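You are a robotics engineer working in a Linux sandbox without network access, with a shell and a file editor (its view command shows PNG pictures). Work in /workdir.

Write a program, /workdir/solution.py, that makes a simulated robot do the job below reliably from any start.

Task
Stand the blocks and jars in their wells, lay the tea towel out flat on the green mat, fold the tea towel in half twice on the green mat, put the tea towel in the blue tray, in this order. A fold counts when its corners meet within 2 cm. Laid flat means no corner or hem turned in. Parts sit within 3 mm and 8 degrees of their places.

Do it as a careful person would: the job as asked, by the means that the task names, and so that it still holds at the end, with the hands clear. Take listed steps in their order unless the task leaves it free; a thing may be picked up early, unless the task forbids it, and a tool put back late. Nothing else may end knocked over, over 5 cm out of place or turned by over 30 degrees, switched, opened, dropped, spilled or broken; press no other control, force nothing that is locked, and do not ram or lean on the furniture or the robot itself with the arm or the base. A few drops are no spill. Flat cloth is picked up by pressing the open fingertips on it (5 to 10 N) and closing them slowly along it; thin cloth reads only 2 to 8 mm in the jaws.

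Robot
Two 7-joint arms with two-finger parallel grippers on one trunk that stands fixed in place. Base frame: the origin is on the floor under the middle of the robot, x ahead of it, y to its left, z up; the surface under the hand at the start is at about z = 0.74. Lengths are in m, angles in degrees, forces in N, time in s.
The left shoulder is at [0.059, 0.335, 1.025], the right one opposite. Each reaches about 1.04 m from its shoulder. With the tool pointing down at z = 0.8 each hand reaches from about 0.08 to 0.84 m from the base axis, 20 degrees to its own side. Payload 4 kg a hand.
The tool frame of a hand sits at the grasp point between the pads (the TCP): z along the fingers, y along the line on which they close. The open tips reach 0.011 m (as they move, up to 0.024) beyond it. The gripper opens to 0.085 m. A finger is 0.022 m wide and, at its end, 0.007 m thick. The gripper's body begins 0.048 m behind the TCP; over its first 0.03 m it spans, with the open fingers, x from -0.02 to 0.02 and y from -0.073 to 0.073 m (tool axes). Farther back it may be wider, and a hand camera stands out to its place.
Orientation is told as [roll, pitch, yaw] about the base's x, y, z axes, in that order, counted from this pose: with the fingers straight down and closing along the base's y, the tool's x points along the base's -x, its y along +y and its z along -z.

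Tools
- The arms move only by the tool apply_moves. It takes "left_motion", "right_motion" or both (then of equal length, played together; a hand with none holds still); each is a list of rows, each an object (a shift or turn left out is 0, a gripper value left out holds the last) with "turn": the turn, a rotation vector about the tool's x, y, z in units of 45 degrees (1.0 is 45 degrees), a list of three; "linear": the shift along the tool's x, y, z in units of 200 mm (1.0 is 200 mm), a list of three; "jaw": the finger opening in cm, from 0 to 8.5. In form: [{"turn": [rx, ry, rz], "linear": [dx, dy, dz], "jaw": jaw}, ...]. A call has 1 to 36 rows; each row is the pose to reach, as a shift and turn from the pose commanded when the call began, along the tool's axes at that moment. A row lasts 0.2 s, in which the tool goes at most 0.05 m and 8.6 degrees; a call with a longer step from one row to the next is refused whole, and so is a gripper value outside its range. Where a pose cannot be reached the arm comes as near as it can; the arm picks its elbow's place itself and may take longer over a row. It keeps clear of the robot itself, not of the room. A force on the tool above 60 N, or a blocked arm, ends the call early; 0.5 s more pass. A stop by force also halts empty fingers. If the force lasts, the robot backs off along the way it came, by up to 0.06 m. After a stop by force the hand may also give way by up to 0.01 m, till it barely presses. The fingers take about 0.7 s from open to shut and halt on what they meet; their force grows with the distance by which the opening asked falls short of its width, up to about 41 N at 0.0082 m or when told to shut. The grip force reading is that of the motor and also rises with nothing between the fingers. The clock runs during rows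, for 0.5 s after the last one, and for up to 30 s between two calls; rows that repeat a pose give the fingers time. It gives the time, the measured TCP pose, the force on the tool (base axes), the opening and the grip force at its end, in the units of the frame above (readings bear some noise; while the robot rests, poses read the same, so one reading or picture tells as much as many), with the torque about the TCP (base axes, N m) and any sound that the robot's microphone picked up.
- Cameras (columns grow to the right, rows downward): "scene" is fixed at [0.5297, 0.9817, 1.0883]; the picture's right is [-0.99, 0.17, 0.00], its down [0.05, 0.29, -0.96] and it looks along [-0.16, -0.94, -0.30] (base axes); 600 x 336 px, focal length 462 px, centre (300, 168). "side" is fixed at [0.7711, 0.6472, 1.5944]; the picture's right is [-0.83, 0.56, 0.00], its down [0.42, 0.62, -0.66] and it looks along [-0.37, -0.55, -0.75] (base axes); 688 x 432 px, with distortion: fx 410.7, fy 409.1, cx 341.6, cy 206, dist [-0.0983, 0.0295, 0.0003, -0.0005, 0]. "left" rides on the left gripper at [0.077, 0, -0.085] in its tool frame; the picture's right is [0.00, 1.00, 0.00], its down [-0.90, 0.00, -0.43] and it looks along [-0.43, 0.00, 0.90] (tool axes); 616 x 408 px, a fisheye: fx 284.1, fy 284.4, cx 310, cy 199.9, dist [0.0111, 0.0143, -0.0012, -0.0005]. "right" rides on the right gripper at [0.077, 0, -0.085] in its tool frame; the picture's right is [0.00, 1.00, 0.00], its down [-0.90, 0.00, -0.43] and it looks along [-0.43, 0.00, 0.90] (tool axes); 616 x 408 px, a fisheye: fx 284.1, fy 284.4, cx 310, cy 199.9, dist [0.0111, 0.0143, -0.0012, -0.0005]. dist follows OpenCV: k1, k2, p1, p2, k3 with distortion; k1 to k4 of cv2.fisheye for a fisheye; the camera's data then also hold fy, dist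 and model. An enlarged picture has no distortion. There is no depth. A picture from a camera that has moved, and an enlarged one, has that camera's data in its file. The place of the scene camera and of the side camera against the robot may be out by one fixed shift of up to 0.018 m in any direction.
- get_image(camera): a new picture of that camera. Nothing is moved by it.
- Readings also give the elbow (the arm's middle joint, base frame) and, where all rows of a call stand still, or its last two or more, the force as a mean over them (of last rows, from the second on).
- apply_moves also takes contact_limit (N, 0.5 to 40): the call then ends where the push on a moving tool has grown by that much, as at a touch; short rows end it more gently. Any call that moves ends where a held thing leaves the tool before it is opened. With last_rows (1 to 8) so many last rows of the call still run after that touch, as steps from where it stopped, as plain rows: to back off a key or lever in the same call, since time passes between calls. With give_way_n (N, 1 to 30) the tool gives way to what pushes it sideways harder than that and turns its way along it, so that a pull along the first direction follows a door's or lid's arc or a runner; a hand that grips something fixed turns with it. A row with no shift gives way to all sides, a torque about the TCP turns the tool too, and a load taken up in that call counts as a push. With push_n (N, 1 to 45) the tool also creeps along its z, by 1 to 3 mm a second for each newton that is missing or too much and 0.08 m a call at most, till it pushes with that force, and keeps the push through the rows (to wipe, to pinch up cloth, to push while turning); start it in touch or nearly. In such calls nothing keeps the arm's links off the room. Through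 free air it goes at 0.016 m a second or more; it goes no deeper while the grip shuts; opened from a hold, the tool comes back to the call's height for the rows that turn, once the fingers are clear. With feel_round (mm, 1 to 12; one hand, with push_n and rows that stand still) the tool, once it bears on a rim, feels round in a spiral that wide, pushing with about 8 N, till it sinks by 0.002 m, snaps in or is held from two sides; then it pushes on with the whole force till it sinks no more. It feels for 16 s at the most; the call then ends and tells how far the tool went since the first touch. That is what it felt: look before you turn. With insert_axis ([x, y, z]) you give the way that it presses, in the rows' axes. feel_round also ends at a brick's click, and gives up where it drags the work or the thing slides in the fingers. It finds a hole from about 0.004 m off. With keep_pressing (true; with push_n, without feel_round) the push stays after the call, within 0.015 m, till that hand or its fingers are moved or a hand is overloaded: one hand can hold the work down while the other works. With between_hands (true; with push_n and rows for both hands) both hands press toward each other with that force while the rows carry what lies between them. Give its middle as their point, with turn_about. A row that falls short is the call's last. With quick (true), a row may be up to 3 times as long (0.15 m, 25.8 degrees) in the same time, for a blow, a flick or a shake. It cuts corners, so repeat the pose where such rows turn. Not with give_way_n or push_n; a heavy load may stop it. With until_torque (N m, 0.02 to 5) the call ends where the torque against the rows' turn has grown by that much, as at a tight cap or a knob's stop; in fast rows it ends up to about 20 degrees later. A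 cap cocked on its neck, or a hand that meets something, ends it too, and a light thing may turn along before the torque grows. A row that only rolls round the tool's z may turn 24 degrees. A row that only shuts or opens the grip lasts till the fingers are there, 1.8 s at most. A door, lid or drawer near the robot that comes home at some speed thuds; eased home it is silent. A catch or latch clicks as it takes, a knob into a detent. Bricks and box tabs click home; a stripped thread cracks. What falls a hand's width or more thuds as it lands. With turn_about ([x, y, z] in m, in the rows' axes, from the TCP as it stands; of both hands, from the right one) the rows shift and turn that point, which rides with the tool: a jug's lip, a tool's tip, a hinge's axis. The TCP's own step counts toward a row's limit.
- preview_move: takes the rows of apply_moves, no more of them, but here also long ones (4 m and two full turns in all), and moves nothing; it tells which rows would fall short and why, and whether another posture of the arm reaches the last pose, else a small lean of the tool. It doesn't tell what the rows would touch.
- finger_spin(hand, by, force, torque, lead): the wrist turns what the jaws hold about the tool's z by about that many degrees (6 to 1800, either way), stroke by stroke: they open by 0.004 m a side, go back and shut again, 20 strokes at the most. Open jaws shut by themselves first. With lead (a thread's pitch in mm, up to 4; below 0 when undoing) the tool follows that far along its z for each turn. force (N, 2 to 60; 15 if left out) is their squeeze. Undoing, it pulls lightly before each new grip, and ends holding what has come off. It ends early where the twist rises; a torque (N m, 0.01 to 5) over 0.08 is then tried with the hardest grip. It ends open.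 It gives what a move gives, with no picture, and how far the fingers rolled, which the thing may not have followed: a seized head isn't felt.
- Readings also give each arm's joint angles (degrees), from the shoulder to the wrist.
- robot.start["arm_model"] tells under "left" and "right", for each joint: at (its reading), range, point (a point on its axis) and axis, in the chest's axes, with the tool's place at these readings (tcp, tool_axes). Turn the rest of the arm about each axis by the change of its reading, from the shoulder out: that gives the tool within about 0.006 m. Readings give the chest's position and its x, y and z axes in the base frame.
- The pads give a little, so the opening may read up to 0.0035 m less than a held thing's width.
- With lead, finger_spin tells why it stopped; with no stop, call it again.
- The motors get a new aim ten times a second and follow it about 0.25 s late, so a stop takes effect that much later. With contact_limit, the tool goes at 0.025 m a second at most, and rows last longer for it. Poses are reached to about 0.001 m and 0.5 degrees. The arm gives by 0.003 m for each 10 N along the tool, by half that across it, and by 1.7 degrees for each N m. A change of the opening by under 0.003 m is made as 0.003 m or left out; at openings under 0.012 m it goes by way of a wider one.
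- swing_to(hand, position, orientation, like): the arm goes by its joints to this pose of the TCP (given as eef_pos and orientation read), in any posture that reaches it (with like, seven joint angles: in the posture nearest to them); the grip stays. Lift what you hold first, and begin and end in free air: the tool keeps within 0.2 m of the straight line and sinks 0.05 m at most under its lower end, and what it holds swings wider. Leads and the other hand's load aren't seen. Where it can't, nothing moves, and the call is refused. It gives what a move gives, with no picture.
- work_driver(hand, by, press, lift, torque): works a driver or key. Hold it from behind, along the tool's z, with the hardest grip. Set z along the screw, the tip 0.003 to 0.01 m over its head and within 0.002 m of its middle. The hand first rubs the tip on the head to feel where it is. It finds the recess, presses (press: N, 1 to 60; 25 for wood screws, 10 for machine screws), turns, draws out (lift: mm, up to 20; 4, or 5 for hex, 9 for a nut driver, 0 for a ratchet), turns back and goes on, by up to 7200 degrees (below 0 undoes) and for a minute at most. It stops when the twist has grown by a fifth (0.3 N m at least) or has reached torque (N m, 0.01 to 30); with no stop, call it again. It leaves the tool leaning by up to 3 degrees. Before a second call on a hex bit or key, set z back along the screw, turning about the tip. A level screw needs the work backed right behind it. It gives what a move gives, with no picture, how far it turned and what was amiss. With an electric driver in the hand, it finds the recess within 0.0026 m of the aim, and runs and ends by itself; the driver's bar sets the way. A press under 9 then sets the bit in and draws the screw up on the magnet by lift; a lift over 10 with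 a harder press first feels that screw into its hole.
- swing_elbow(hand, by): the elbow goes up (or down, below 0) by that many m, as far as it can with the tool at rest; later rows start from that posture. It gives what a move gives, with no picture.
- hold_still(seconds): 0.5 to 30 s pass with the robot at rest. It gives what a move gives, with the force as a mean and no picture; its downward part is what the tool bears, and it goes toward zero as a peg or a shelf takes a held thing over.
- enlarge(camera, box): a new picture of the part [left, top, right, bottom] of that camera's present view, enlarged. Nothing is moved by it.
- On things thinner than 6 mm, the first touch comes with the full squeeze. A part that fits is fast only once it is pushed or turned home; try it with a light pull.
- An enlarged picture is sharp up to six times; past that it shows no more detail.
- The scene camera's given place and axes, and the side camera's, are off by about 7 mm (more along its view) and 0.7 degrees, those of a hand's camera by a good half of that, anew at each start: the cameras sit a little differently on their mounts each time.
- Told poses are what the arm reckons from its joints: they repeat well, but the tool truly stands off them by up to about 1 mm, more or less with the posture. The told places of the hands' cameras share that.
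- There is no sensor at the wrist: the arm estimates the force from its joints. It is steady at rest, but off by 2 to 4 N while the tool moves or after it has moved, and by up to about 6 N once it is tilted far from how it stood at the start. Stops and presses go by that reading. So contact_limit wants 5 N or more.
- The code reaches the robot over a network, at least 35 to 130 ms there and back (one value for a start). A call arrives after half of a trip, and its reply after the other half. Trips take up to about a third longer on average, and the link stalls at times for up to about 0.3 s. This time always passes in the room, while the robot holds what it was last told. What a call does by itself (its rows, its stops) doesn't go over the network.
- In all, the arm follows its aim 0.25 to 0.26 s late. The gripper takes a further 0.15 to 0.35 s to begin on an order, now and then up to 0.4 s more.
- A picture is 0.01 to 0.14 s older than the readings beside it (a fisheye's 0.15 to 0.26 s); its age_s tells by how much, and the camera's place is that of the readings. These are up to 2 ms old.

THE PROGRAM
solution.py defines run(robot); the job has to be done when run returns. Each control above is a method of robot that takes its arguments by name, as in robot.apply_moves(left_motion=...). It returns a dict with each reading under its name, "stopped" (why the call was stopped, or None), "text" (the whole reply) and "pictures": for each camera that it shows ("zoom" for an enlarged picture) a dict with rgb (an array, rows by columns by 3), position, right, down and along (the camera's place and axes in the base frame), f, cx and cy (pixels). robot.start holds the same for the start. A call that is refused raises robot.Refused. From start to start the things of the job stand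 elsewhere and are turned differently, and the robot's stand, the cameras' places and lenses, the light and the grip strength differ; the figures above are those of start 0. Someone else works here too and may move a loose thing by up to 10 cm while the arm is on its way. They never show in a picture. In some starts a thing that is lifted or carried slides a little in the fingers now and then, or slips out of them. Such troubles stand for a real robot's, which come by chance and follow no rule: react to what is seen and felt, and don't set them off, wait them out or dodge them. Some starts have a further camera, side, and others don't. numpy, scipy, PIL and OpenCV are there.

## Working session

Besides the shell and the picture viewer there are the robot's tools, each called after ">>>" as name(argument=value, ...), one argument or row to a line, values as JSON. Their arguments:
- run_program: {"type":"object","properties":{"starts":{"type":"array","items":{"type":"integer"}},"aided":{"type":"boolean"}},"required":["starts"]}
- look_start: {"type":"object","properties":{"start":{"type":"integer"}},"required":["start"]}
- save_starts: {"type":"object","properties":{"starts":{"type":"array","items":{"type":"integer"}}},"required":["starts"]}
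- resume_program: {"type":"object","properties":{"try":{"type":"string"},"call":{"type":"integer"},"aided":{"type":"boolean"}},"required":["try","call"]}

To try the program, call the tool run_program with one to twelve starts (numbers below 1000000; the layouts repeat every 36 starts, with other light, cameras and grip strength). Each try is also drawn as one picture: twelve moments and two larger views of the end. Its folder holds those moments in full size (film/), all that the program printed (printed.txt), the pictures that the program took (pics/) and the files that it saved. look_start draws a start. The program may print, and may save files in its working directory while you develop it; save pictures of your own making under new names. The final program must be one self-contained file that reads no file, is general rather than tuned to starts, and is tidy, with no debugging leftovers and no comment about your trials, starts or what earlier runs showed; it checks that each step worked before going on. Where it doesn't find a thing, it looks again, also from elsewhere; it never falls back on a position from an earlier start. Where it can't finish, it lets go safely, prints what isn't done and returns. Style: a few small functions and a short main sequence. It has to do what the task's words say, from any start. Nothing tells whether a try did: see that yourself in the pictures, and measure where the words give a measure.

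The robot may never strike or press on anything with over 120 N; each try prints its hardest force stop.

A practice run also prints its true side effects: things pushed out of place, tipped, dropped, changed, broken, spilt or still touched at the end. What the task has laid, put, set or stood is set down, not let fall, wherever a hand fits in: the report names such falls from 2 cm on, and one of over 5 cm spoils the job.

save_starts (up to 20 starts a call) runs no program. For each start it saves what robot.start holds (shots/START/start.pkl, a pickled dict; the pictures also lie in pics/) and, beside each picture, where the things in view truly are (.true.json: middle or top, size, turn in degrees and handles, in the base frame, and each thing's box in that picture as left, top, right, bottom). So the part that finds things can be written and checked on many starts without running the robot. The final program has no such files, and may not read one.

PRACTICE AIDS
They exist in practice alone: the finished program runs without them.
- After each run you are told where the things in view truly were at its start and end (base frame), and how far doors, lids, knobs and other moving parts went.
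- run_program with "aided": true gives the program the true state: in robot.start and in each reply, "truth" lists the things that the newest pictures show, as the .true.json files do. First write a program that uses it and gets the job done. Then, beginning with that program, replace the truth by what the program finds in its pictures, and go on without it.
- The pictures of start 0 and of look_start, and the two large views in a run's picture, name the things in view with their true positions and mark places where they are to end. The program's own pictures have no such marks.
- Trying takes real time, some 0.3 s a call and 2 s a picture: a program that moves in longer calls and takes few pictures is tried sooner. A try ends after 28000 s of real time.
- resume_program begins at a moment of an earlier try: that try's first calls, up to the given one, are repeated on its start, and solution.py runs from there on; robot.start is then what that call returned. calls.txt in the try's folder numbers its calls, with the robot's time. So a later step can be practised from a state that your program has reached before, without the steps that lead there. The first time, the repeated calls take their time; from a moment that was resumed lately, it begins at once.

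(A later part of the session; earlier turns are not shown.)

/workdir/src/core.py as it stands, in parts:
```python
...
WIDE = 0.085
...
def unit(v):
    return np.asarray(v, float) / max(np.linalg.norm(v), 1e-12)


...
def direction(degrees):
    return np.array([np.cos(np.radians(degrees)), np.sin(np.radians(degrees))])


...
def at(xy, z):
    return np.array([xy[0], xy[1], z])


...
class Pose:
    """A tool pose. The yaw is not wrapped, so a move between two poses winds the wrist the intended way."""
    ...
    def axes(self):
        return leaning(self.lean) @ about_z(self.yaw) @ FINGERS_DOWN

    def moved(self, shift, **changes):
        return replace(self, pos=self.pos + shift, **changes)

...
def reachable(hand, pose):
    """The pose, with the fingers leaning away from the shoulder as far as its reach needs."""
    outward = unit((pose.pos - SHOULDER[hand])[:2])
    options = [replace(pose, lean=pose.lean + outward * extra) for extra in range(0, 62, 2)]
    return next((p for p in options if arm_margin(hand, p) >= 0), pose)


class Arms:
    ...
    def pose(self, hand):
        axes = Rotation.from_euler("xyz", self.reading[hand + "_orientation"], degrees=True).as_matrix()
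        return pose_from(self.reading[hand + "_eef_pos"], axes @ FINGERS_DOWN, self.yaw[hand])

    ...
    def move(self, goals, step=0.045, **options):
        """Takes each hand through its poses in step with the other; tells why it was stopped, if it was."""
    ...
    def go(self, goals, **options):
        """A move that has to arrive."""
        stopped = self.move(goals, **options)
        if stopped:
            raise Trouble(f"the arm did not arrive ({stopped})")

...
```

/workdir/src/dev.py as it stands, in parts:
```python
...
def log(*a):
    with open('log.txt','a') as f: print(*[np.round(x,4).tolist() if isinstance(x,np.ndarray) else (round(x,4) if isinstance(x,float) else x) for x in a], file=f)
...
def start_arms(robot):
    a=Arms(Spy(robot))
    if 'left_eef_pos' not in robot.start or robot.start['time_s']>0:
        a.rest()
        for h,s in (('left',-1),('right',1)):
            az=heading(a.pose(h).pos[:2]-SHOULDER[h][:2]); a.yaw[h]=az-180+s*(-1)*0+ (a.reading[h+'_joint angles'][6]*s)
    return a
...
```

```bash
cd /workdir; cat src/x.py; cat src/e1.py; cat last.sh; cat mont.py
```

```text
def xpinch(a, w=0.05, push=7, steps=(0.66,0.33,0), **hands):
    """hands: h=(mid xy, direction in which the TCP travels, share)"""
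    P={}
    for h,(mid,d,share) in hands.items():
        P[h]=(reachable(h,Pose(at(mid,0.762),easy_yaw(h,mid,heading(d)+90,near=a.pose(h).yaw),jaw=w)),at(d,0)*share)
    a.go({h:[p.moved(UP*0.09),p.moved(UP*0.008)] for h,(p,_) in P.items()})
    a.go({h:p for h,(p,_) in P.items()},step=0.005)
    a.play({h:[replace(a.pose(h),jaw=w)]+[a.pose(h).moved(d*w/2*(1-j),jaw=w*j) for j in steps] for h,(p,d) in P.items()},push_n=push)
    return {h:a.pose(h).axes.T@d for h,(p,d) in P.items()}
def xspread(a,S,w=0.05,push=4):
    a.play({h:[a.pose(h)]+[a.pose(h).moved(-(a.pose(h).axes@d)*w/2*j,jaw=w*j) for j in (0.33,0.66,1)] for h,d in S.items()},push_n=push)
def xlift(a,dz,hands=HANDS):
    a.go({h:reachable(h,a.pose(h).moved(UP*dz)) for h in hands})
def xcarry(a,pts,heads,step=0.03):
    """pts: mid points, heads: heading of right->left"""
    l,r=a.pose('left'),a.pose('right'); half=np.linalg.norm(l.pos-r.pos)/2; h0=heading(l.pos-r.pos)
    a.go({h:[reachable(h,Pose(np.array(p)+s*half*at(direction(heads),0),q.yaw+wrap(heads-h0))) for p in pts] for h,q,s in (('left',l,1),('right',r,-1))},step=step)
def xsurvey(a,mx,my):
    a.go({'left':replace(a.pose('left'),pos=np.array([mx-.12,my+.35,1.0]),lean=np.zeros(2)),'right':reachable('right',Pose(np.array([mx,my,1.03]),-180,jaw=WIDE))})
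    c=truth_towel(a,'right'); a.robot.enlarge(camera='right',box=[110,0,510,290]); return c
def run(robot):
    a=start_arms(robot)
    c = truth_towel(a)[:,:2]; mx,my=0.503,0.07
    far,near=(c[2]+c[3])/2,(c[0]+c[1])/2
    e=unit(far-near); n=left_of(e)
    a.go({'right':replace(a.pose('right'),pos=np.array([0.38,-0.2,0.95]))})
    h='left'; w=0.05
    p=Pose(at(far-0.013*e,0.762),easy_yaw(h,far,heading(e),near=-180),jaw=w)
    a.go({h:[p.moved(UP*0.09),p.moved(UP*0.008)]}); a.go({h:p},step=0.005)
    for j in (0.05,0.04,0.03,0.02,0.01,0):
        a.play({h:[replace(a.pose(h),jaw=j)]*2},push_n=7)
        a.robot.enlarge(camera=h,box=[210,170,410,300]); truth_towel(a)
    a.go({h:a.pose(h).moved(UP*0.03)}); a.robot.enlarge(camera=h,box=[210,170,410,300])
    a.robot.get_image(camera=h); truth_towel(a)
cd /workdir; date; R=${R:-$(ls -d runs/* | tail -1)}; echo $R; cat $R/log.txt | grep -v "get_image\|enlarge" | cut -c1-260; python3 mont.py v/m.png ${2:-4} ${3:-500} $(ls $R/pics/*.png | tail -n $1 )
import sys, cv2, numpy as np
def mont(ims,n,fn,w=None):
    ims=[cv2.imread(i) if isinstance(i,str) else i for i in ims]
    ims=[cv2.cvtColor(i,cv2.COLOR_GRAY2BGR) if i.ndim==2 else i for i in ims]
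    if w: ims=[cv2.resize(i,(w,int(i.shape[0]*w/i.shape[1])),interpolation=cv2.INTER_AREA) for i in ims]
    H=max(i.shape[0] for i in ims);W=max(i.shape[1] for i in ims)
    ims=[cv2.copyMakeBorder(i,0,H-i.shape[0],0,W-i.shape[1],0) for i in ims]
    while len(ims)%n: ims.append(np.zeros_like(ims[0]))
    cv2.imwrite(fn,np.vstack([np.hstack(ims[i:i+n]) for i in range(0,len(ims),n)]))
if __name__=='__main__':
    mont(sys.argv[4:],int(sys.argv[2]),sys.argv[1],int(sys.argv[3]))
```

View /workdir/start0/pics/000_side.png

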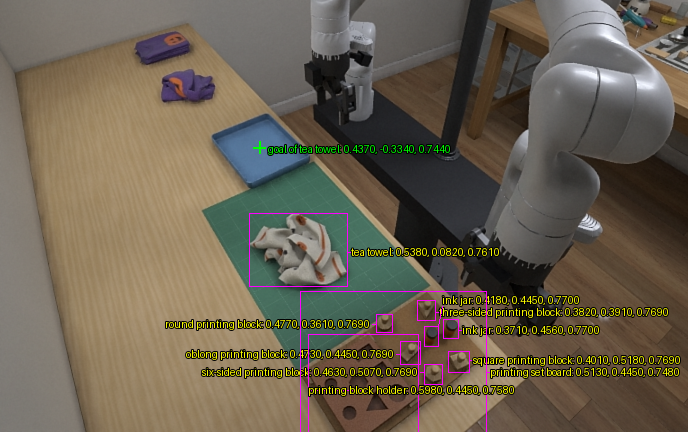

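```bash
cd /workdir; cat runs/009_start0/log.txt | grep -v "get_image\|enlarge" | cut -c1-240 | tail -12; ls runs/009_start0/pics | tail -5; cat runs/011_start0/log.txt | grep -v "get_image\|enlarge" | cut -c1-240; ls runs/011_start0/pics; python3 -c "
import json;d=json.load(open('shots/0/pics/000_side.true.json'));print(json.dumps(d)[:3500])"
```

```text
# 3 mv 9s 95.8 l [0.6121 0.2598 0.7692] [-0.1 -0.3 174.4] F[-0.1 -1.3 0.8] w0.0505 g0 | r [0.5765 -0.1202 0.7707] [0.2 0.0 174.8] F[-0.5 -0.7 -0.6] w0.0500 g0  
# 4 mv 3s 96.8 l [0.6118 0.2595 0.7627] [-0.1 0.3 174.4] F[0.6 -2.0 2.5] w0.0508 g0 | r [0.5769 -0.1184 0.7628] [0.1 0.1 174.3] F[-0.7 0.1 3.9] w0.0500 g0  
# 5 mv 13s 100.0 l [0.6119 0.2348 0.7652] [0.0 0.6 174.7] F[0.2 0.5 9.5] w0.0032 g4 | r [0.5802 -0.0938 0.7658] [-0.3 0.2 174.3] F[-2.2 0.3 9.6] w0.0027 g8  
# 8 mv 4s 101.8 l [0.5803 0.2353 0.8385] [0.0 0.3 174.7] F[-1.8 -2.2 -0.4] w0.0025 g40 | r [0.5487 -0.0937 0.84] [-0.1 -0.1 174.4] F[-1.5 0.7 0.6] w0.0027 g8  
# 9 mv 18s 105.4 l [0.3135 0.2357 1.0704] [0.1 -0.1 -179.8] F[-0.2 -2.0 0.3] w0.0025 g41 | r [0.3125 -0.0951 1.0698] [0.1 0.1 179.9] F[-0.3 1.2 -0.7] w0.0027 g8  
TOWEL [[0.309, -0.155, 0.793], [0.285, 0.278, 0.789], [0.322, 0.24, 1.032], [0.324, -0.106, 1.032]] 0.2 1.061
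# 12 mv 19s 109.6 l [0.6437 0.2349 0.7681] [0.2 -0.2 -179.8] F[-0.2 -0.7 1.4] w0.0025 g41 | r [0.6438 -0.0952 0.7676] [0.1 -0.1 179.9] F[-1.9 1.1 1.7] w0.0027 g9  
TOWEL [[0.354, -0.166, 0.749], [0.349, 0.284, 0.754], [0.653, 0.248, 0.741], [0.654, -0.112, 0.741]] 0.92 0.76
# 15 mv 5s 111.4 l [0.6428 0.2602 0.7671] [0.2 0.0 -179.9] F[-1.0 -1.7 -0.8] w0.0500 g0 | r [0.6437 -0.1204 0.7668] [0.1 0.1 -179.9] F[-1.9 1.3 -0.4] w0.0500 g0  
# 16 mv 2s 112.7 l [0.6424 0.2597 0.8673] [0.1 0.0 -179.9] F[0.6 -0.3 -0.3] w0.0500 g0 | r [0.6435 -0.1203 0.8673] [0.1 0.2 -179.9] F[-0.8 0.7 -1.4] w0.0500 g0  
# 17 mv 4s 115.7 l [0.3831 0.4189 1.0001] [0.1 -0.1 -179.9] F[-1.9 -0.7 -0.5] w0.0500 g0 | r [0.5035 0.0692 1.0303] [0.0 -0.1 179.9] F[-1.1 1.0 1.7] w0.0848 g0  
TOWEL [[0.354, -0.165, 0.75], [0.346, 0.284, 0.753], [0.65, 0.281, 0.741], [0.658, -0.141, 0.743]] 0.96 0.754
079_scene.png
084_right.json
084_right.png
085_zoom.json
085_zoom.png
# 1 hold_still 3s 136.9   
# 2 mv 6s 139.1 l [0.6406 0.2702 1.0054] [0.2 -0.4 -179.9] F[0.1 0.2 -0.3] w0.0025 g13 | r [0.366 0.2701 1.0055] [-3.6 2.2 -179.9] F[-1.1 1.0 0.0] w0.0020 g34  
TOWEL [[0.358, 0.223, 0.774], [0.355, 0.288, 0.772], [0.64, 0.251, 0.756], [0.654, 0.258, 0.79]] 0.1 0.996
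# 5 mv 17s 143.6 l [0.6411 -0.039 0.7679] [-0.1 0.4 -180.0] F[0.1 0.8 0.7] w0.0025 g13 | r [0.3637 -0.0404 0.7699] [0.0 -0.3 -180.0] F[-0.8 1.8 1.8] w0.0020 g35  
TOWEL [[0.343, 0.164, 0.741], [0.327, 0.165, 0.752], [0.637, 0.188, 0.742], [0.655, 0.15, 0.741]] 0.52 0.761
# 7 mv 4s 145.2 l [0.6411 -0.0395 0.7675] [-0.1 0.4 -180.0] F[0.7 0.7 0.2] w0.0305 g0 | r [0.3638 -0.0402 0.7699] [0.0 -0.3 -180.0] F[-0.8 1.7 1.2] w0.0300 g0  
# 8 mv 2s 147.2 l [0.6415 -0.0388 0.8674] [-0.1 0.4 -179.9] F[-0.6 -0.3 0.8] w0.0305 g0 | r [0.3634 -0.0403 0.8692] [0.0 -0.3 -180.0] F[-1.5 1.1 1.1] w0.0300 g0  
# 9 mv 3s 151.2 l [0.385 0.4198 1.0015] [-0.1 0.0 179.8] F[-0.4 -1.2 0.8] w0.0305 g0  
# 10 mv 2s 153.9 l [0.3826 0.4204 1.0003] [-0.1 0.0 179.9] F[1.0 -2.2 0.1] w0.0305 g0 | r [0.5031 0.0702 1.029] [0.1 -0.2 -179.9] F[-0.8 0.2 0.9] w0.0848 g0  
TOWEL [[0.343, 0.164, 0.741], [0.327, 0.165, 0.752], [0.637, 0.187, 0.742], [0.655, 0.15, 0.741]] 0.53 0.757
# 13 mv 2s 157.1 l [0.3821 0.4204 1.0004] [-0.1 -0.1 -89.9] F[-0.4 -0.2 -0.1] w0.0305 g0 | r [0.5033 -0.0296 0.9504] [0.2 0.0 89.9] F[-1.3 1.2 1.4] w0.0848 g0  
# 14 mv 4s 160.5 l [0.4908 0.1492 0.769] [0.1 -0.1 -89.4] F[-0.4 0.1 1.9] w0.0605 g0 | r [0.4936 -0.0391 0.7704] [-0.3 0.2 90.5] F[-1.6 2.3 0.7] w0.0600 g0  
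# 15 mv 4s 162.3 l [0.4911 0.1482 0.7628] [0.1 -0.1 -89.4] F[0.0 1.3 1.7] w0.0605 g0 | r [0.4931 -0.0379 0.7617] [0.2 0.0 91.0] F[-1.5 1.0 2.3] w0.0600 g0  
# 16 mv 36s 170.5 l [0.4898 0.1469 0.7663] [-0.3 0.3 -89.1] F[-1.0 -0.8 7.0] w0.0035 g40 | r [0.4942 -0.0365 0.7664] [-0.1 -0.5 91.1] F[-2.0 -0.7 7.9] w0.0035 g12  
# 19 mv 14s 174.0 l [0.6341 0.1624 0.9282] [0.0 -0.3 -90.5] F[0.8 -0.8 1.4] w0.0035 g40 | r [0.6333 -0.023 0.9243] [0.5 0.3 89.5] F[-1.2 1.9 0.7] w0.0032 g11  
TOWEL [[0.63, 0.185, 0.78], [0.595, 0.19, 0.778], [0.639, 0.212, 0.804], [0.629, 0.157, 0.745]] 0.1 0.934
# 22 mv 16s 177.4 l [0.4141 0.1631 0.7729] [0.7 0.0 -90.4] F[2.8 0.1 7.3] w0.0035 g41 | r [0.4136 -0.0231 0.7701] [-0.3 0.0 89.9] F[-0.7 0.6 1.8] w0.0032 g11  
TOWEL [[0.533, 0.185, 0.746], [0.532, 0.199, 0.741], [0.516, 0.211, 0.742], [0.571, 0.155, 0.741]] 0.25 0.779
# 24 mv 8s 179.2 l [0.4123 0.1635 0.7694] [0.2 0.2 -90.0] F[0.0 -0.3 0.9] w0.0295 g0 | r [0.4132 -0.0231 0.7691] [-0.2 0.0 89.9] F[-1.9 0.1 1.6] w0.0305 g0  
# 25 mv 4s 180.6 l [0.4125 0.1633 0.8697] [0.3 0.2 -90.0] F[-1.3 -0.2 -0.2] w0.0295 g0 | r [0.4134 -0.023 0.8693] [-0.3 -0.1 89.9] F[-1.3 0.1 -0.5] w0.0305 g0  
# 26 mv 2s 182.6 l [0.3842 0.4208 0.9996] [0.1 0.0 -90.1] F[0.3 -0.2 -0.6] w0.0295 g0  
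# 27 mv 2s 185.4 l [0.3831 0.4201 0.9997] [0.0 0.2 -90.1] F[0.9 0.6 -1.1] w0.0295 g0 | r [0.5026 0.0697 1.0297] [0.3 -0.3 -179.9] F[-1.6 0.4 -0.9] w0.0853 g0  
TOWEL [[0.533, 0.185, 0.747], [0.53, 0.2, 0.741], [0.517, 0.21, 0.744], [0.572, 0.155, 0.741]] 0.28 0.775
103_side.json
103_side.png
104_scene.json
104_scene.png
106_side.json
106_side.png
112_right.json
112_right.png
113_zoom.json
113_zoom.png
120_left.json
120_left.png
121_right.json
121_right.png
123_side.json
123_side.png
124_scene.json
124_scene.png
126_side.json
126_side.png
132_right.json
132_right.png
133_zoom.json
133_zoom.png
{"time_s": 0.0, "things": [{"name": "round printing block", "centre": [0.477, 0.361, 0.769], "size": [0.034, 0.034, 0.04], "yaw": 76.0, "tilt": 0, "foot_top_z": [0.749, 0.789], "box": [376, 314, 392, 332]}, {"name": "square printing block", "centre": [0.401, 0.518, 0.769], "size": [0.03, 0.03, 0.04], "yaw": 77.0, "tilt": 0, "foot_top_z": [0.749, 0.789], "box": [448, 351, 469, 372]}, {"name": "oblong printing block", "centre": [0.473, 0.445, 0.769], "size": [0.02, 0.042, 0.04], "yaw": -82.0, "tilt": 0, "foot_top_z": [0.749, 0.789], "box": [400, 341, 420, 364]}, {"name": "three-sided printing block", "centre": [0.382, 0.391, 0.769], "size": [0.04, 0.034, 0.04], "yaw": -40.0, "tilt": 0, "foot_top_z": [0.749, 0.789], "box": [417, 300, 435, 320]}, {"name": "six-sided printing block", "centre": [0.463, 0.507, 0.769], "size": [0.037, 0.032, 0.04], "yaw": -78.0, "tilt": 0, "foot_top_z": [0.749, 0.789], "box": [424, 364, 442, 384]}, {"name": "ink jar", "centre": [0.418, 0.445, 0.77], "size": [0.024, 0.024, 0.042], "yaw": -90.0, "tilt": 0, "foot_top_z": [0.749, 0.791], "box": [424, 326, 438, 346]}, {"name": "ink jar", "centre": [0.371, 0.456, 0.77], "size": [0.024, 0.024, 0.042], "yaw": -80.0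, "tilt": 0, "foot_top_z": [0.749, 0.791], "box": [443, 319, 458, 338]}, {"name": "tea towel", "centre": [0.538, 0.082, 0.761], "corners": [[0.433, 0.043, 0.745], [0.629, -0.006, 0.752], [0.613, 0.142, 0.766], [0.465, 0.201, 0.741]], "top_z": 0.817, "own_corners": [[0.566, -0.049, 0.741], [0.603, 0.098, 0.741], [0.464, 0.17, 0.741], [0.493, 0.039, 0.741]], "lies_open": 0.24, "box": [249, 213, 347, 286]}, {"name": "green mat", "top": [0.503, 0.07, 0.74], "size": [0.54, 0.37], "yaw": -90.0}, {"name": "linen tray", "top": [0.437, -0.334, 0.744], "size": [0.274, 0.209], "yaw": -88.0}, {"name": "printing set board", "centre": [0.513, 0.445, 0.748], "size": [0.19, 0.345, 0.016], "yaw": -90.0, "tilt": 0, "foot_top_z": [0.74, 0.756], "box": [300, 291, 486, 444]}, {"name": "printing block holder", "centre": [0.598, 0.445, 0.758], "size": [0.16, 0.15, 0.018], "yaw": -90.0, "tilt": 0, "foot_top_z": [0.749, 0.767], "box": [308, 334, 418, 444]}]}
```

```bash
cd /workdir; cat runs/009_start0/pics/085_zoom.json; echo; cat runs/009_start0/pics/084_right.json; echo; python3 - <<'E'
import json,glob,collections
c=collections.Counter()
for f in glob.glob('shots/*/pics/000_*.true.json'):
    for t in json.load(open(f))['things']:
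        if t['name']=='green mat': c[('mat',t['top'][2],tuple(t['size']),t['yaw'])]+=1
        if 'holder' in t['name']: c[('h',t['centre'][2],t['yaw'])]+=1
print(c)
import pickle,cv2,numpy as np
s=pickle.load(open('shots/0/start.pkl','rb')); print({k:(v if k!='rgb' else v.shape) for k,v in s['pictures']['left'].items()})
d=json.load(open('runs/009_start0/pics/085_zoom.json')); im=cv2.imread('runs/009_start0/pics/085_zoom.png'); print(im.shape)
cv2.imwrite('v/m.png',cv2.resize(im,None,fx=1.5,fy=1.5,interpolation=cv2.INTER_CUBIC))
E
ls runs/005_start3/pics | head -40
```

```text
{"position": [0.5802, 0.0686, 1.1157], "right": [-0.0024, -1.0, -0.0009], "down": [-0.9012, 0.0017, 0.4334], "along": [-0.4334, 0.0019, -0.9012], "f": 296.1, "cx": 307.8, "cy": 403.5, "age_s": 0.219}
{"position": [0.5802, 0.0686, 1.1157], "right": [-0.0024, -1.0, -0.0009], "down": [-0.9012, 0.0018, 0.4335], "along": [-0.4335, 0.0019, -0.9012], "f": 284.1, "cx": 310.0, "cy": 199.9, "fy": 284.4, "dist": [0.0111, 0.0143, -0.0012, -0.0005], "model": "fisheye", "age_s": 0.223}
Counter({('mat', 0.74, (0.54, 0.37), -90.0): 160, ('h', 0.758, -90.0): 156})
{'position': array([0.3822, 0.5376, 1.1825]), 'right': array([-0.e+00,  1.e+00, -5.e-04]), 'down': array([9.030e-01, 2.000e-04, 4.297e-01]), 'along': array([ 4.298e-01, -4.000e-04, -9.030e-01]), 'f': 284.1, 'cx': 310.0, 'cy': 199.9, 'fy': 284.4, 'dist': array([ 0.0111,  0.0143, -0.0012, -0.0005]), 'model': 'fisheye', 'age_s': 0.234, 'rgb': (408, 616, 3)}
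(616, 616, 3)
000_left.json
000_left.png
000_right.json
000_right.png
000_scene.json
000_scene.png
000_side.json
000_side.png
001_side.json
001_side.png
008_zoom.json
008_zoom.png
010_zoom.json
010_zoom.png
011_zoom.json
011_zoom.png
012_side.json
012_side.png
014_side.json
014_side.png
015_scene.json
015_scene.png
017_side.json
017_side.png
018_scene.json
018_scene.png
```

View /workdir/v/m.png

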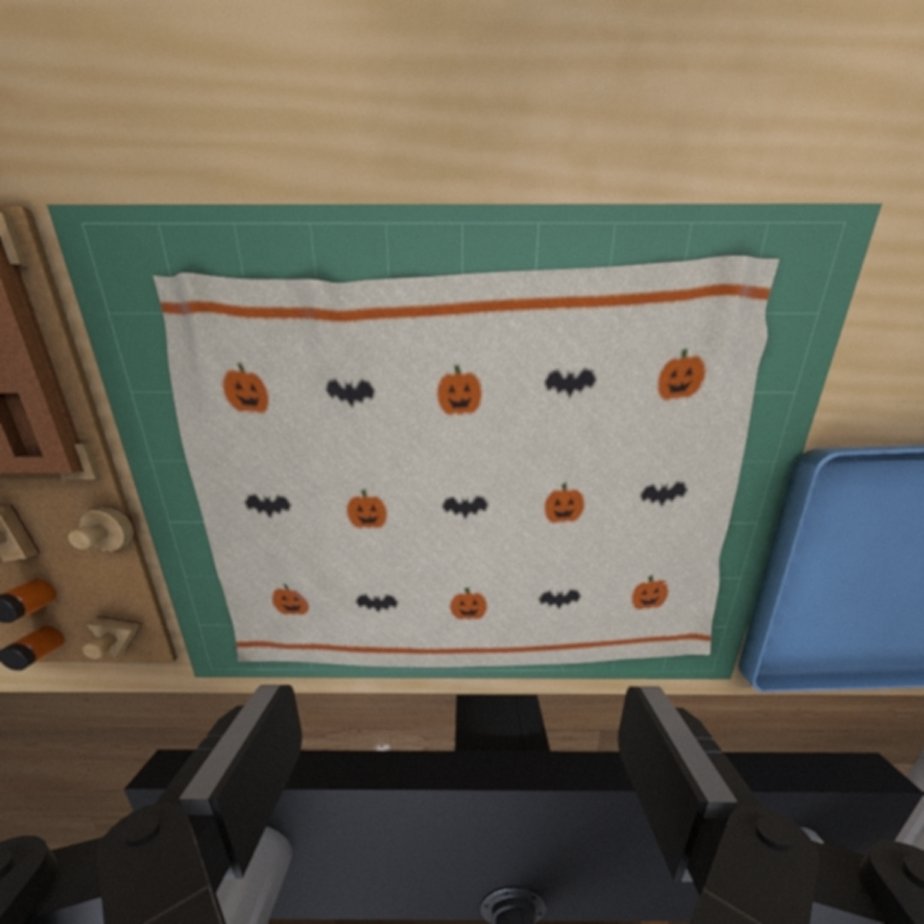

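```bash
cd /workdir; python3 - <<'E'
import pickle,numpy as np,glob
from scipy.spatial.transform import Rotation as R
np.set_printoptions(precision=3,suppress=True,linewidth=200)
for s in [0,1,2,3,4,5,6,7,12,20,36,37,40,41]:
    d=pickle.load(open(f'shots/{s}/start.pkl','rb'))
    out=[]
    for h in ('left','right'):
        A=R.from_euler('xyz',d[h+'_orientation'],degrees=True).as_matrix()@np.diag([-1,1,-1.])
        p=d['pictures'][h]
        out.append((np.array(d[h+'_eef_pos']),np.array(d[h+'_orientation']).round(),A.T@(p['position']-d[h+'_eef_pos']),A.T@p['along'],p['f'],p['rgb'].shape[:2],p.get('model')))
    print(s,*out[0],'|',out[1][0],out[1][2],out[1][4], list(d['pictures']))
E
```

```text
0 [0.459 0.538 1.098] [0. 0. 0.] [ 0.077 -0.    -0.085] [-0.43  -0.001  0.903] 284.1 (408, 616) fisheye | [0.376 0.005 1.071] [ 0.077 -0.001 -0.086] 284.1 ['scene', 'right', 'left', 'side']
1 [0.441 0.61  1.05 ] [ 0.  0. -0.] [ 0.077  0.    -0.084] [-0.43   0.     0.903] 284.1 (408, 616) fisheye | [0.373 0.049 1.002] [ 0.077  0.001 -0.086] 284.1 ['scene', 'right', 'left', 'side']
2 [0.479 0.414 1.06 ] [0. 0. 0.] [ 0.076  0.    -0.084] [-0.432  0.     0.902] 284.1 (408, 616) fisheye | [ 0.455 -0.069  1.04 ] [ 0.076  0.001 -0.086] 284.1 ['scene', 'right', 'left', 'side']
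3 [0.405 0.521 1.099] [0. 0. 0.] [ 0.077  0.    -0.085] [-0.43   0.     0.903] 284.1 (408, 616) fisheye | [0.373 0.046 0.989] [ 0.077  0.001 -0.086] 284.1 ['scene', 'right', 'left', 'side']
4 [0.452 0.449 1.088] [0. 0. 0.] [ 0.077  0.    -0.084] [-0.429 -0.     0.903] 284.1 (408, 616) fisheye | [0.376 0.025 1.056] [ 0.076  0.001 -0.085] 284.1 ['scene', 'right', 'left', 'side']
5 [0.525 0.539 1.008] [0. 0. 0.] [ 0.077  0.    -0.085] [-0.431 -0.001  0.902] 284.1 (408, 616) fisheye | [0.376 0.008 1.09 ] [ 0.077 -0.    -0.086] 284.1 ['scene', 'right', 'left', 'side']
6 [0.496 0.569 1.074] [0. 0. 0.] [ 0.077  0.    -0.084] [-0.43   0.001  0.903] 284.1 (408, 616) fisheye | [0.375 0.035 0.992] [ 0.078  0.001 -0.086] 284.1 ['scene', 'right', 'left', 'side']
7 [0.35  0.512 1.03 ] [0. 0. 0.] [ 0.076 -0.    -0.083] [-0.429  0.     0.903] 284.1 (408, 616) fisheye | [0.375 0.034 1.018] [ 0.076  0.    -0.086] 284.1 ['scene', 'right', 'left', 'side']
12 [0.398 0.55  1.099] [ 0. -0.  0.] [ 0.077  0.    -0.084] [-0.431 -0.001  0.903] 284.1 (408, 616) fisheye | [0.375 0.031 1.014] [ 0.078  0.    -0.085] 284.1 ['scene', 'right', 'left', 'side']
20 [0.459 0.596 1.026] [ 0. -0.  0.] [ 0.077  0.    -0.084] [-0.428  0.001  0.904] 284.1 (408, 616) fisheye | [0.372 0.058 1.082] [ 0.078  0.    -0.086] 284.1 ['scene', 'right', 'left', 'side']
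36 [0.478 0.406 1.061] [0. 0. 0.] [ 0.077  0.    -0.084] [-0.43  -0.001  0.903] 284.1 (408, 616) fisheye | [ 0.377 -0.015  1.052] [ 0.078  0.    -0.086] 284.1 ['scene', 'right', 'left', 'side']
37 [0.378 0.545 1.088] [-0.  0. -0.] [ 0.077  0.    -0.084] [-0.43  -0.001  0.903] 284.1 (408, 616) fisheye | [0.369 0.073 1.022] [ 0.076  0.001 -0.085] 284.1 ['scene', 'right', 'left', 'side']
40 [0.557 0.506 0.995] [0. 0. 0.] [ 0.077  0.    -0.084] [-0.431 -0.     0.902] 284.1 (408, 616) fisheye | [ 0.457 -0.049  0.993] [ 0.077 -0.    -0.085] 284.1 ['scene', 'right', 'left', 'side']
41 [0.445 0.605 1.087] [0. 0. 0.] [ 0.077  0.    -0.084] [-0.43  -0.     0.903] 284.1 (408, 616) fisheye | [ 0.376 -0.018  1.005] [ 0.076  0.001 -0.086] 284.1 ['scene', 'right', 'left', 'side']
```

```bash
cd /workdir; cat > src/e2.py <<'E'
def xlook(a,h,target,yaw,dist,half,tag,tilt=20.0,other={}):
    back=-direction(yaw)   # from target toward the camera
    cam=target+dist*at(back*np.sin(np.radians(tilt)),np.cos(np.radians(tilt)))
    p=Pose(cam,yaw,jaw=WIDE); p=p.moved(-p.axes@np.array([0.077,0,-0.085])); p=reachable(h,p)
    st=a.move({h:p,**other})
    q=a.pose(h); loc=q.axes.T@(target-q.pos)-np.array([0.077,0,-0.085])
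    c=np.array([loc[1],loc@[-.903,0,-.43],loc@[-.43,0,.903]]); th=np.arctan2(np.hypot(c[0],c[1]),c[2])
    px=np.array([310,200])+284*th*unit(c[:2]); r=284*np.radians(half)
    box=[int(max(px[0]-r,0)),int(max(px[1]-r,0)),int(min(px[0]+r,616)),int(min(px[1]+r,408))]
    o=a.robot.enlarge(camera=h,box=box); z=o['pictures']['zoom']
    DATA[tag]=dict(z,tool=q.pos,axes=q.axes,box=box,rgb=None,n=a.robot.n); DATA['truth_'+tag]=o.get('truth')
    log(tag,st,box,z['f'],q.axes.T@(z['position']-q.pos),q.lean)
DATA={}
def run(robot):
    a=start_arms(robot)
    T={t['name']:t for t in robot.start['truth']}; DATA['truth']=robot.start['truth']
    m=np.array(T['green mat']['top']); b=m+[0.01,0.375,0.009]
    park={'right':Pose(np.array([0.35,-0.35,1.05]),0)}
    for i,y in enumerate((0,-90,-180,-270)):
        xlook(a,'left',m,y,0.40,38,'L%d'%i,other=park if i==0 else {})
    for i,y in enumerate((-270,-180,-90,0)):
        xlook(a,'left',b+[-0.085,0,0.01],y,0.27,27,'B%d'%i)
        if i%2==0: xlook(a,'left',b+[0.085,0,0.018],y,0.22,27,'H%d'%i)
    a.go({'left':Pose(np.array([0.35,0.5,1.05]),0)})
    for i,y in enumerate((0,-90,-180,-270)):
        xlook(a,'right',m,y,0.40,38,'R%d'%i)
    pickle.dump(DATA,open('data.pkl','wb'))
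E
cat src/core.py src/dev.py src/e2.py > solution.py
```

```text
(no output)
```

>>> run_program(
  starts=[0,1,4,5],
  aided=true,
)

```text
start 0: the program ran to its end; ended at 45 s after 29 calls; force stops 0; side effects: none; picture: runs/013_start0/film.png
truly, at the start (base frame, m): round printing block middle [0.477, 0.361, 0.769], turned 76.0 degrees; square printing block middle [0.401, 0.518, 0.769], turned 77.0 degrees; oblong printing block middle [0.473, 0.445, 0.769], turned -82.0 degrees; three-sided printing block middle [0.382, 0.391, 0.769], turned -40.0 degrees; six-sided printing block middle [0.463, 0.507, 0.769], turned -78.0 degrees; ink jar middle [0.418, 0.445, 0.77], turned -90.0 degrees; ink jar middle [0.371, 0.456, 0.77], turned -80.0 degrees; tea towel middle [0.538, 0.082, 0.761], its own corners [[0.566, -0.049, 0.741], [0.603, 0.098, 0.741], [0.464, 0.17, 0.741], [0.493, 0.039, 0.741]], 24% lying open; green mat top [0.503, 0.07, 0.74], turned -90.0 degrees; linen tray top [0.437, -0.334, 0.744], turned -88.0 degrees; printing set board middle [0.513, 0.445, 0.748], turned -90.0 degrees; printing block holder middle [0.598, 0.445, 0.758], turned -90.0 degrees
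truly, at the end (base frame, m): round printing block middle [0.477, 0.361, 0.769], turned 76.0 degrees; square printing block middle [0.401, 0.518, 0.769], turned 77.0 degrees; oblong printing block middle [0.473, 0.445, 0.769], turned -82.0 degrees; three-sided printing block middle [0.382, 0.391, 0.769], turned -40.0 degrees; six-sided printing block middle [0.463, 0.507, 0.769], turned -78.0 degrees; ink jar middle [0.418, 0.445, 0.77], turned -90.0 degrees; ink jar middle [0.371, 0.456, 0.77], turned -80.0 degrees; tea towel middle [0.538, 0.082, 0.761], its own corners [[0.566, -0.049, 0.741], [0.603, 0.098, 0.741], [0.464, 0.17, 0.741], [0.493, 0.039, 0.741]], 24% lying open; green mat top [0.503, 0.07, 0.74], turned -90.0 degrees; linen tray top [0.437, -0.334, 0.744], turned -88.0 degrees; printing set board middle [0.513, 0.445, 0.748], turned -90.0 degrees; printing block holder middle [0.598, 0.445, 0.758], turned -90.0 degrees

start 1: the program ran to its end; ended at 51 s after 29 calls; force stops 0; side effects: none; picture: runs/013_start1/film.png
truly, at the start (base frame, m): round printing block middle [0.368, 0.435, 0.769], turned -90.0 degrees; square printing block middle [0.224, 0.579, 0.764], turned 111.0 degrees; oblong printing block middle [0.315, 0.454, 0.769], turned -106.0 degrees; three-sided printing block middle [0.251, 0.422, 0.769], turned 173.0 degrees; six-sided printing block middle [0.335, 0.606, 0.764], turned -56.0 degrees; ink jar middle [0.349, 0.543, 0.77], turned -133.0 degrees; ink jar middle [0.272, 0.51, 0.77], turned 5.0 degrees; tea towel middle [0.428, 0.127, 0.759], its own corners [[0.486, -0.002, 0.741], [0.491, 0.15, 0.742], [0.338, 0.188, 0.741], [0.368, 0.06, 0.745]], 25% lying open; green mat top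 [0.403, 0.12, 0.74], turned -90.0 degrees; linen tray top [0.331, -0.222, 0.744], turned -93.0 degrees; printing block holder middle [0.498, 0.495, 0.758], turned -90.0 degrees; printing set board middle [0.413, 0.495, 0.748], turned -90.0 degrees; blue tray middle [0.331, -0.222, 0.755], turned -93.0 degrees
truly, at the end (base frame, m): round printing block middle [0.368, 0.435, 0.769], turned -90.0 degrees; square printing block middle [0.224, 0.579, 0.764], turned 111.0 degrees; oblong printing block middle [0.315, 0.454, 0.769], turned -106.0 degrees; three-sided printing block middle [0.251, 0.422, 0.769], turned 173.0 degrees; six-sided printing block middle [0.335, 0.606, 0.764], turned -56.0 degrees; ink jar middle [0.349, 0.543, 0.77], turned -133.0 degrees; ink jar middle [0.272, 0.51, 0.77], turned 5.0 degrees; tea towel middle [0.428, 0.127, 0.759], its own corners [[0.486, -0.002, 0.741], [0.491, 0.15, 0.742], [0.338, 0.188, 0.741], [0.368, 0.06, 0.745]], 25% lying open; green mat top [0.403, 0.12, 0.74], turned -90.0 degrees; linen tray top [0.331, -0.222, 0.744], turned -93.0 degrees; printing set board middle [0.413, 0.495, 0.748], turned -90.0 degrees; printing block holder middle [0.498, 0.495, 0.758], turned -90.0 degrees; blue tray middle [0.331, -0.222, 0.755], turned -93.0 degrees

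start 4: the program ran to its end; ended at 48 s after 29 calls; force stops 0; side effects: none; picture: runs/013_start4/film.png
truly, at the start (base frame, m): round printing block middle [0.394, 0.331, 0.769], turned -90.0 degrees; square printing block middle [0.242, 0.48, 0.769], turned -112.0 degrees; oblong printing block middle [0.373, 0.395, 0.769], turned -82.0 degrees; three-sided printing block middle [0.273, 0.334, 0.769], turned -85.0 degrees; six-sided printing block middle [0.386, 0.456, 0.769], turned -8.0 degrees; ink jar middle [0.348, 0.268, 0.752], turned -177.0 degrees; ink jar middle [0.324, 0.442, 0.77], turned 127.0 degrees; tea towel middle [0.469, 0.083, 0.76], its own corners [[0.474, -0.05, 0.741], [0.528, 0.093, 0.742], [0.4, 0.171, 0.741], [0.475, 0.005, 0.781]], 23% lying open; green mat top [0.403, 0.02, 0.74], turned -90.0 degrees; linen tray top [0.345, -0.342, 0.744], turned -94.0 degrees; printing block holder middle [0.498, 0.395, 0.758], turned -90.0 degrees; printing set board middle [0.413, 0.395, 0.748], turned -90.0 degrees
truly, at the end (base frame, m): round printing block middle [0.394, 0.331, 0.769], turned -90.0 degrees; square printing block middle [0.242, 0.48, 0.769], turned -112.0 degrees; oblong printing block middle [0.373, 0.395, 0.769], turned -82.0 degrees; three-sided printing block middle [0.273, 0.334, 0.769], turned -85.0 degrees; six-sided printing block middle [0.386, 0.456, 0.769], turned -8.0 degrees; ink jar middle [0.348, 0.268, 0.752], turned -177.0 degrees; ink jar middle [0.324, 0.442, 0.77], turned 127.0 degrees; tea towel middle [0.469, 0.083, 0.76], its own corners [[0.474, -0.05, 0.741], [0.528, 0.093, 0.742], [0.4, 0.171, 0.741], [0.475, 0.005, 0.781]], 23% lying open; green mat top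 [0.403, 0.02, 0.74], turned -90.0 degrees; linen tray top [0.345, -0.342, 0.744], turned -94.0 degrees; printing set board middle [0.413, 0.395, 0.748], turned -90.0 degrees; printing block holder middle [0.498, 0.395, 0.758], turned -90.0 degrees; blue tray middle [0.345, -0.342, 0.755], turned -94.0 degrees

start 5: the program ran to its end; ended at 44 s after 29 calls; force stops 0; side effects: none; picture: runs/013_start5/film.png
truly, at the start (base frame, m): round printing block middle [0.396, 0.359, 0.769], turned -44.0 degrees; square printing block middle [0.299, 0.51, 0.769], turned 18.0 degrees; oblong printing block middle [0.366, 0.459, 0.769], turned 166.0 degrees; three-sided printing block middle [0.299, 0.304, 0.757], turned -6.0 degrees; six-sided printing block middle [0.364, 0.52, 0.769], turned -21.0 degrees; ink jar middle [0.432, 0.5, 0.77], turned -25.0 degrees; ink jar middle [0.315, 0.445, 0.77], turned -90.0 degrees; tea towel middle [0.496, 0.106, 0.759], its own corners [[0.502, -0.041, 0.741], [0.563, 0.095, 0.741], [0.438, 0.203, 0.741], [0.43, 0.088, 0.741]], 25% lying open; green mat top [0.453, 0.07, 0.74], turned -90.0 degrees; linen tray top [0.383, -0.333, 0.744], turned -89.0 degrees; printing block holder middle [0.548, 0.445, 0.758], turned -90.0 degrees; printing set board middle [0.463, 0.445, 0.748], turned -90.0 degrees
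truly, at the end (base frame, m): round printing block middle [0.396, 0.359, 0.769], turned -44.0 degrees; square printing block middle [0.299, 0.51, 0.769], turned 18.0 degrees; oblong printing block middle [0.366, 0.459, 0.769], turned 166.0 degrees; three-sided printing block middle [0.299, 0.304, 0.757], turned -6.0 degrees; six-sided printing block middle [0.364, 0.52, 0.769], turned -21.0 degrees; ink jar middle [0.432, 0.5, 0.77], turned -25.0 degrees; ink jar middle [0.315, 0.445, 0.77], turned -90.0 degrees; tea towel middle [0.496, 0.106, 0.759], its own corners [[0.502, -0.041, 0.741], [0.563, 0.095, 0.741], [0.438, 0.203, 0.741], [0.43, 0.088, 0.741]], 25% lying open; green mat top [0.453, 0.07, 0.74], turned -90.0 degrees; linen tray top [0.383, -0.333, 0.744], turned -89.0 degrees; printing set board middle [0.463, 0.445, 0.748], turned -90.0 degrees; printing block holder middle [0.548, 0.445, 0.758], turned -90.0 degrees
```

```bash
cd /workdir; grep -v "^#" runs/013_start1/log.txt | cut -c1-150; ls runs/013_start1/pics | grep png | tr '\n' ' '; python3 mont.py v/m.png 4 480 $(ls runs/013_start1/pics/*zoom.png | head -12)
```

```text
L0 None [120, 0, 497, 361] 322.7 [0.0764, 0.0006, -0.0844] [0.0005, 0.3]
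L1 None [121, 0, 498, 359] 322.8 [0.0771, 0.0001, -0.0843] [-0.099, -0.6002]
L2 None [123, 0, 499, 361] 324.0 [0.077, -0.0007, -0.084] [-0.1, 0.5]
L3 None [123, 0, 499, 360] 324.0 [0.0767, -0.0003, -0.0842] [0.4, -0.0028]
B0 None [173, 41, 441, 309] 539.6 [0.0765, -0.0002, -0.0846] [-0.0998, -0.1002]
H0 None [173, 37, 441, 305] 536.3 [0.0767, 0.0001, -0.084] [-0.0997, -0.2002]
B1 None [176, 39, 444, 307] 538.2 [0.0773, -0.0005, -0.0845] [0.0993, 0.2003]
B2 None [175, 38, 443, 306] 537.3 [0.0769, -0.0001, -0.0844] [0.101, -0.2996]
H2 None [177, 38, 444, 305] 539.6 [0.0771, -0.0, -0.0847] [-0.5002, 0.0991]
B3 None [173, 38, 441, 305] 537.1 [0.0768, 0.0001, -0.085] [0.401, 0.1979]
R0 fell short [148, 0, 524, 360] 318.9 [0.0769, 0.001, -0.0859] [0.0, -0.1]
R1 fell short [145, 0, 521, 348] 320.0 [0.0769, 0.001, -0.0857] [-0.096, 0.0281]
R2 fell short [142, 0, 519, 320] 319.6 [0.0777, 0.0006, -0.0857] [-0.1394, 0.0236]
R3 None [122, 0, 498, 361] 324.0 [0.0761, 0.0, -0.0853] [0.3003, -0.099]
000_left.png 000_right.png 000_scene.png 000_side.png 003_zoom.png 005_zoom.png 008_zoom.png 010_zoom.png 013_zoom.png 015_zoom.png 018_zoom.png 020_zoom.png 022_zoom.png 025_zoom.png 028_zoom.png 031_zoom.png 033_zoom.png 036_zoom.png 
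```

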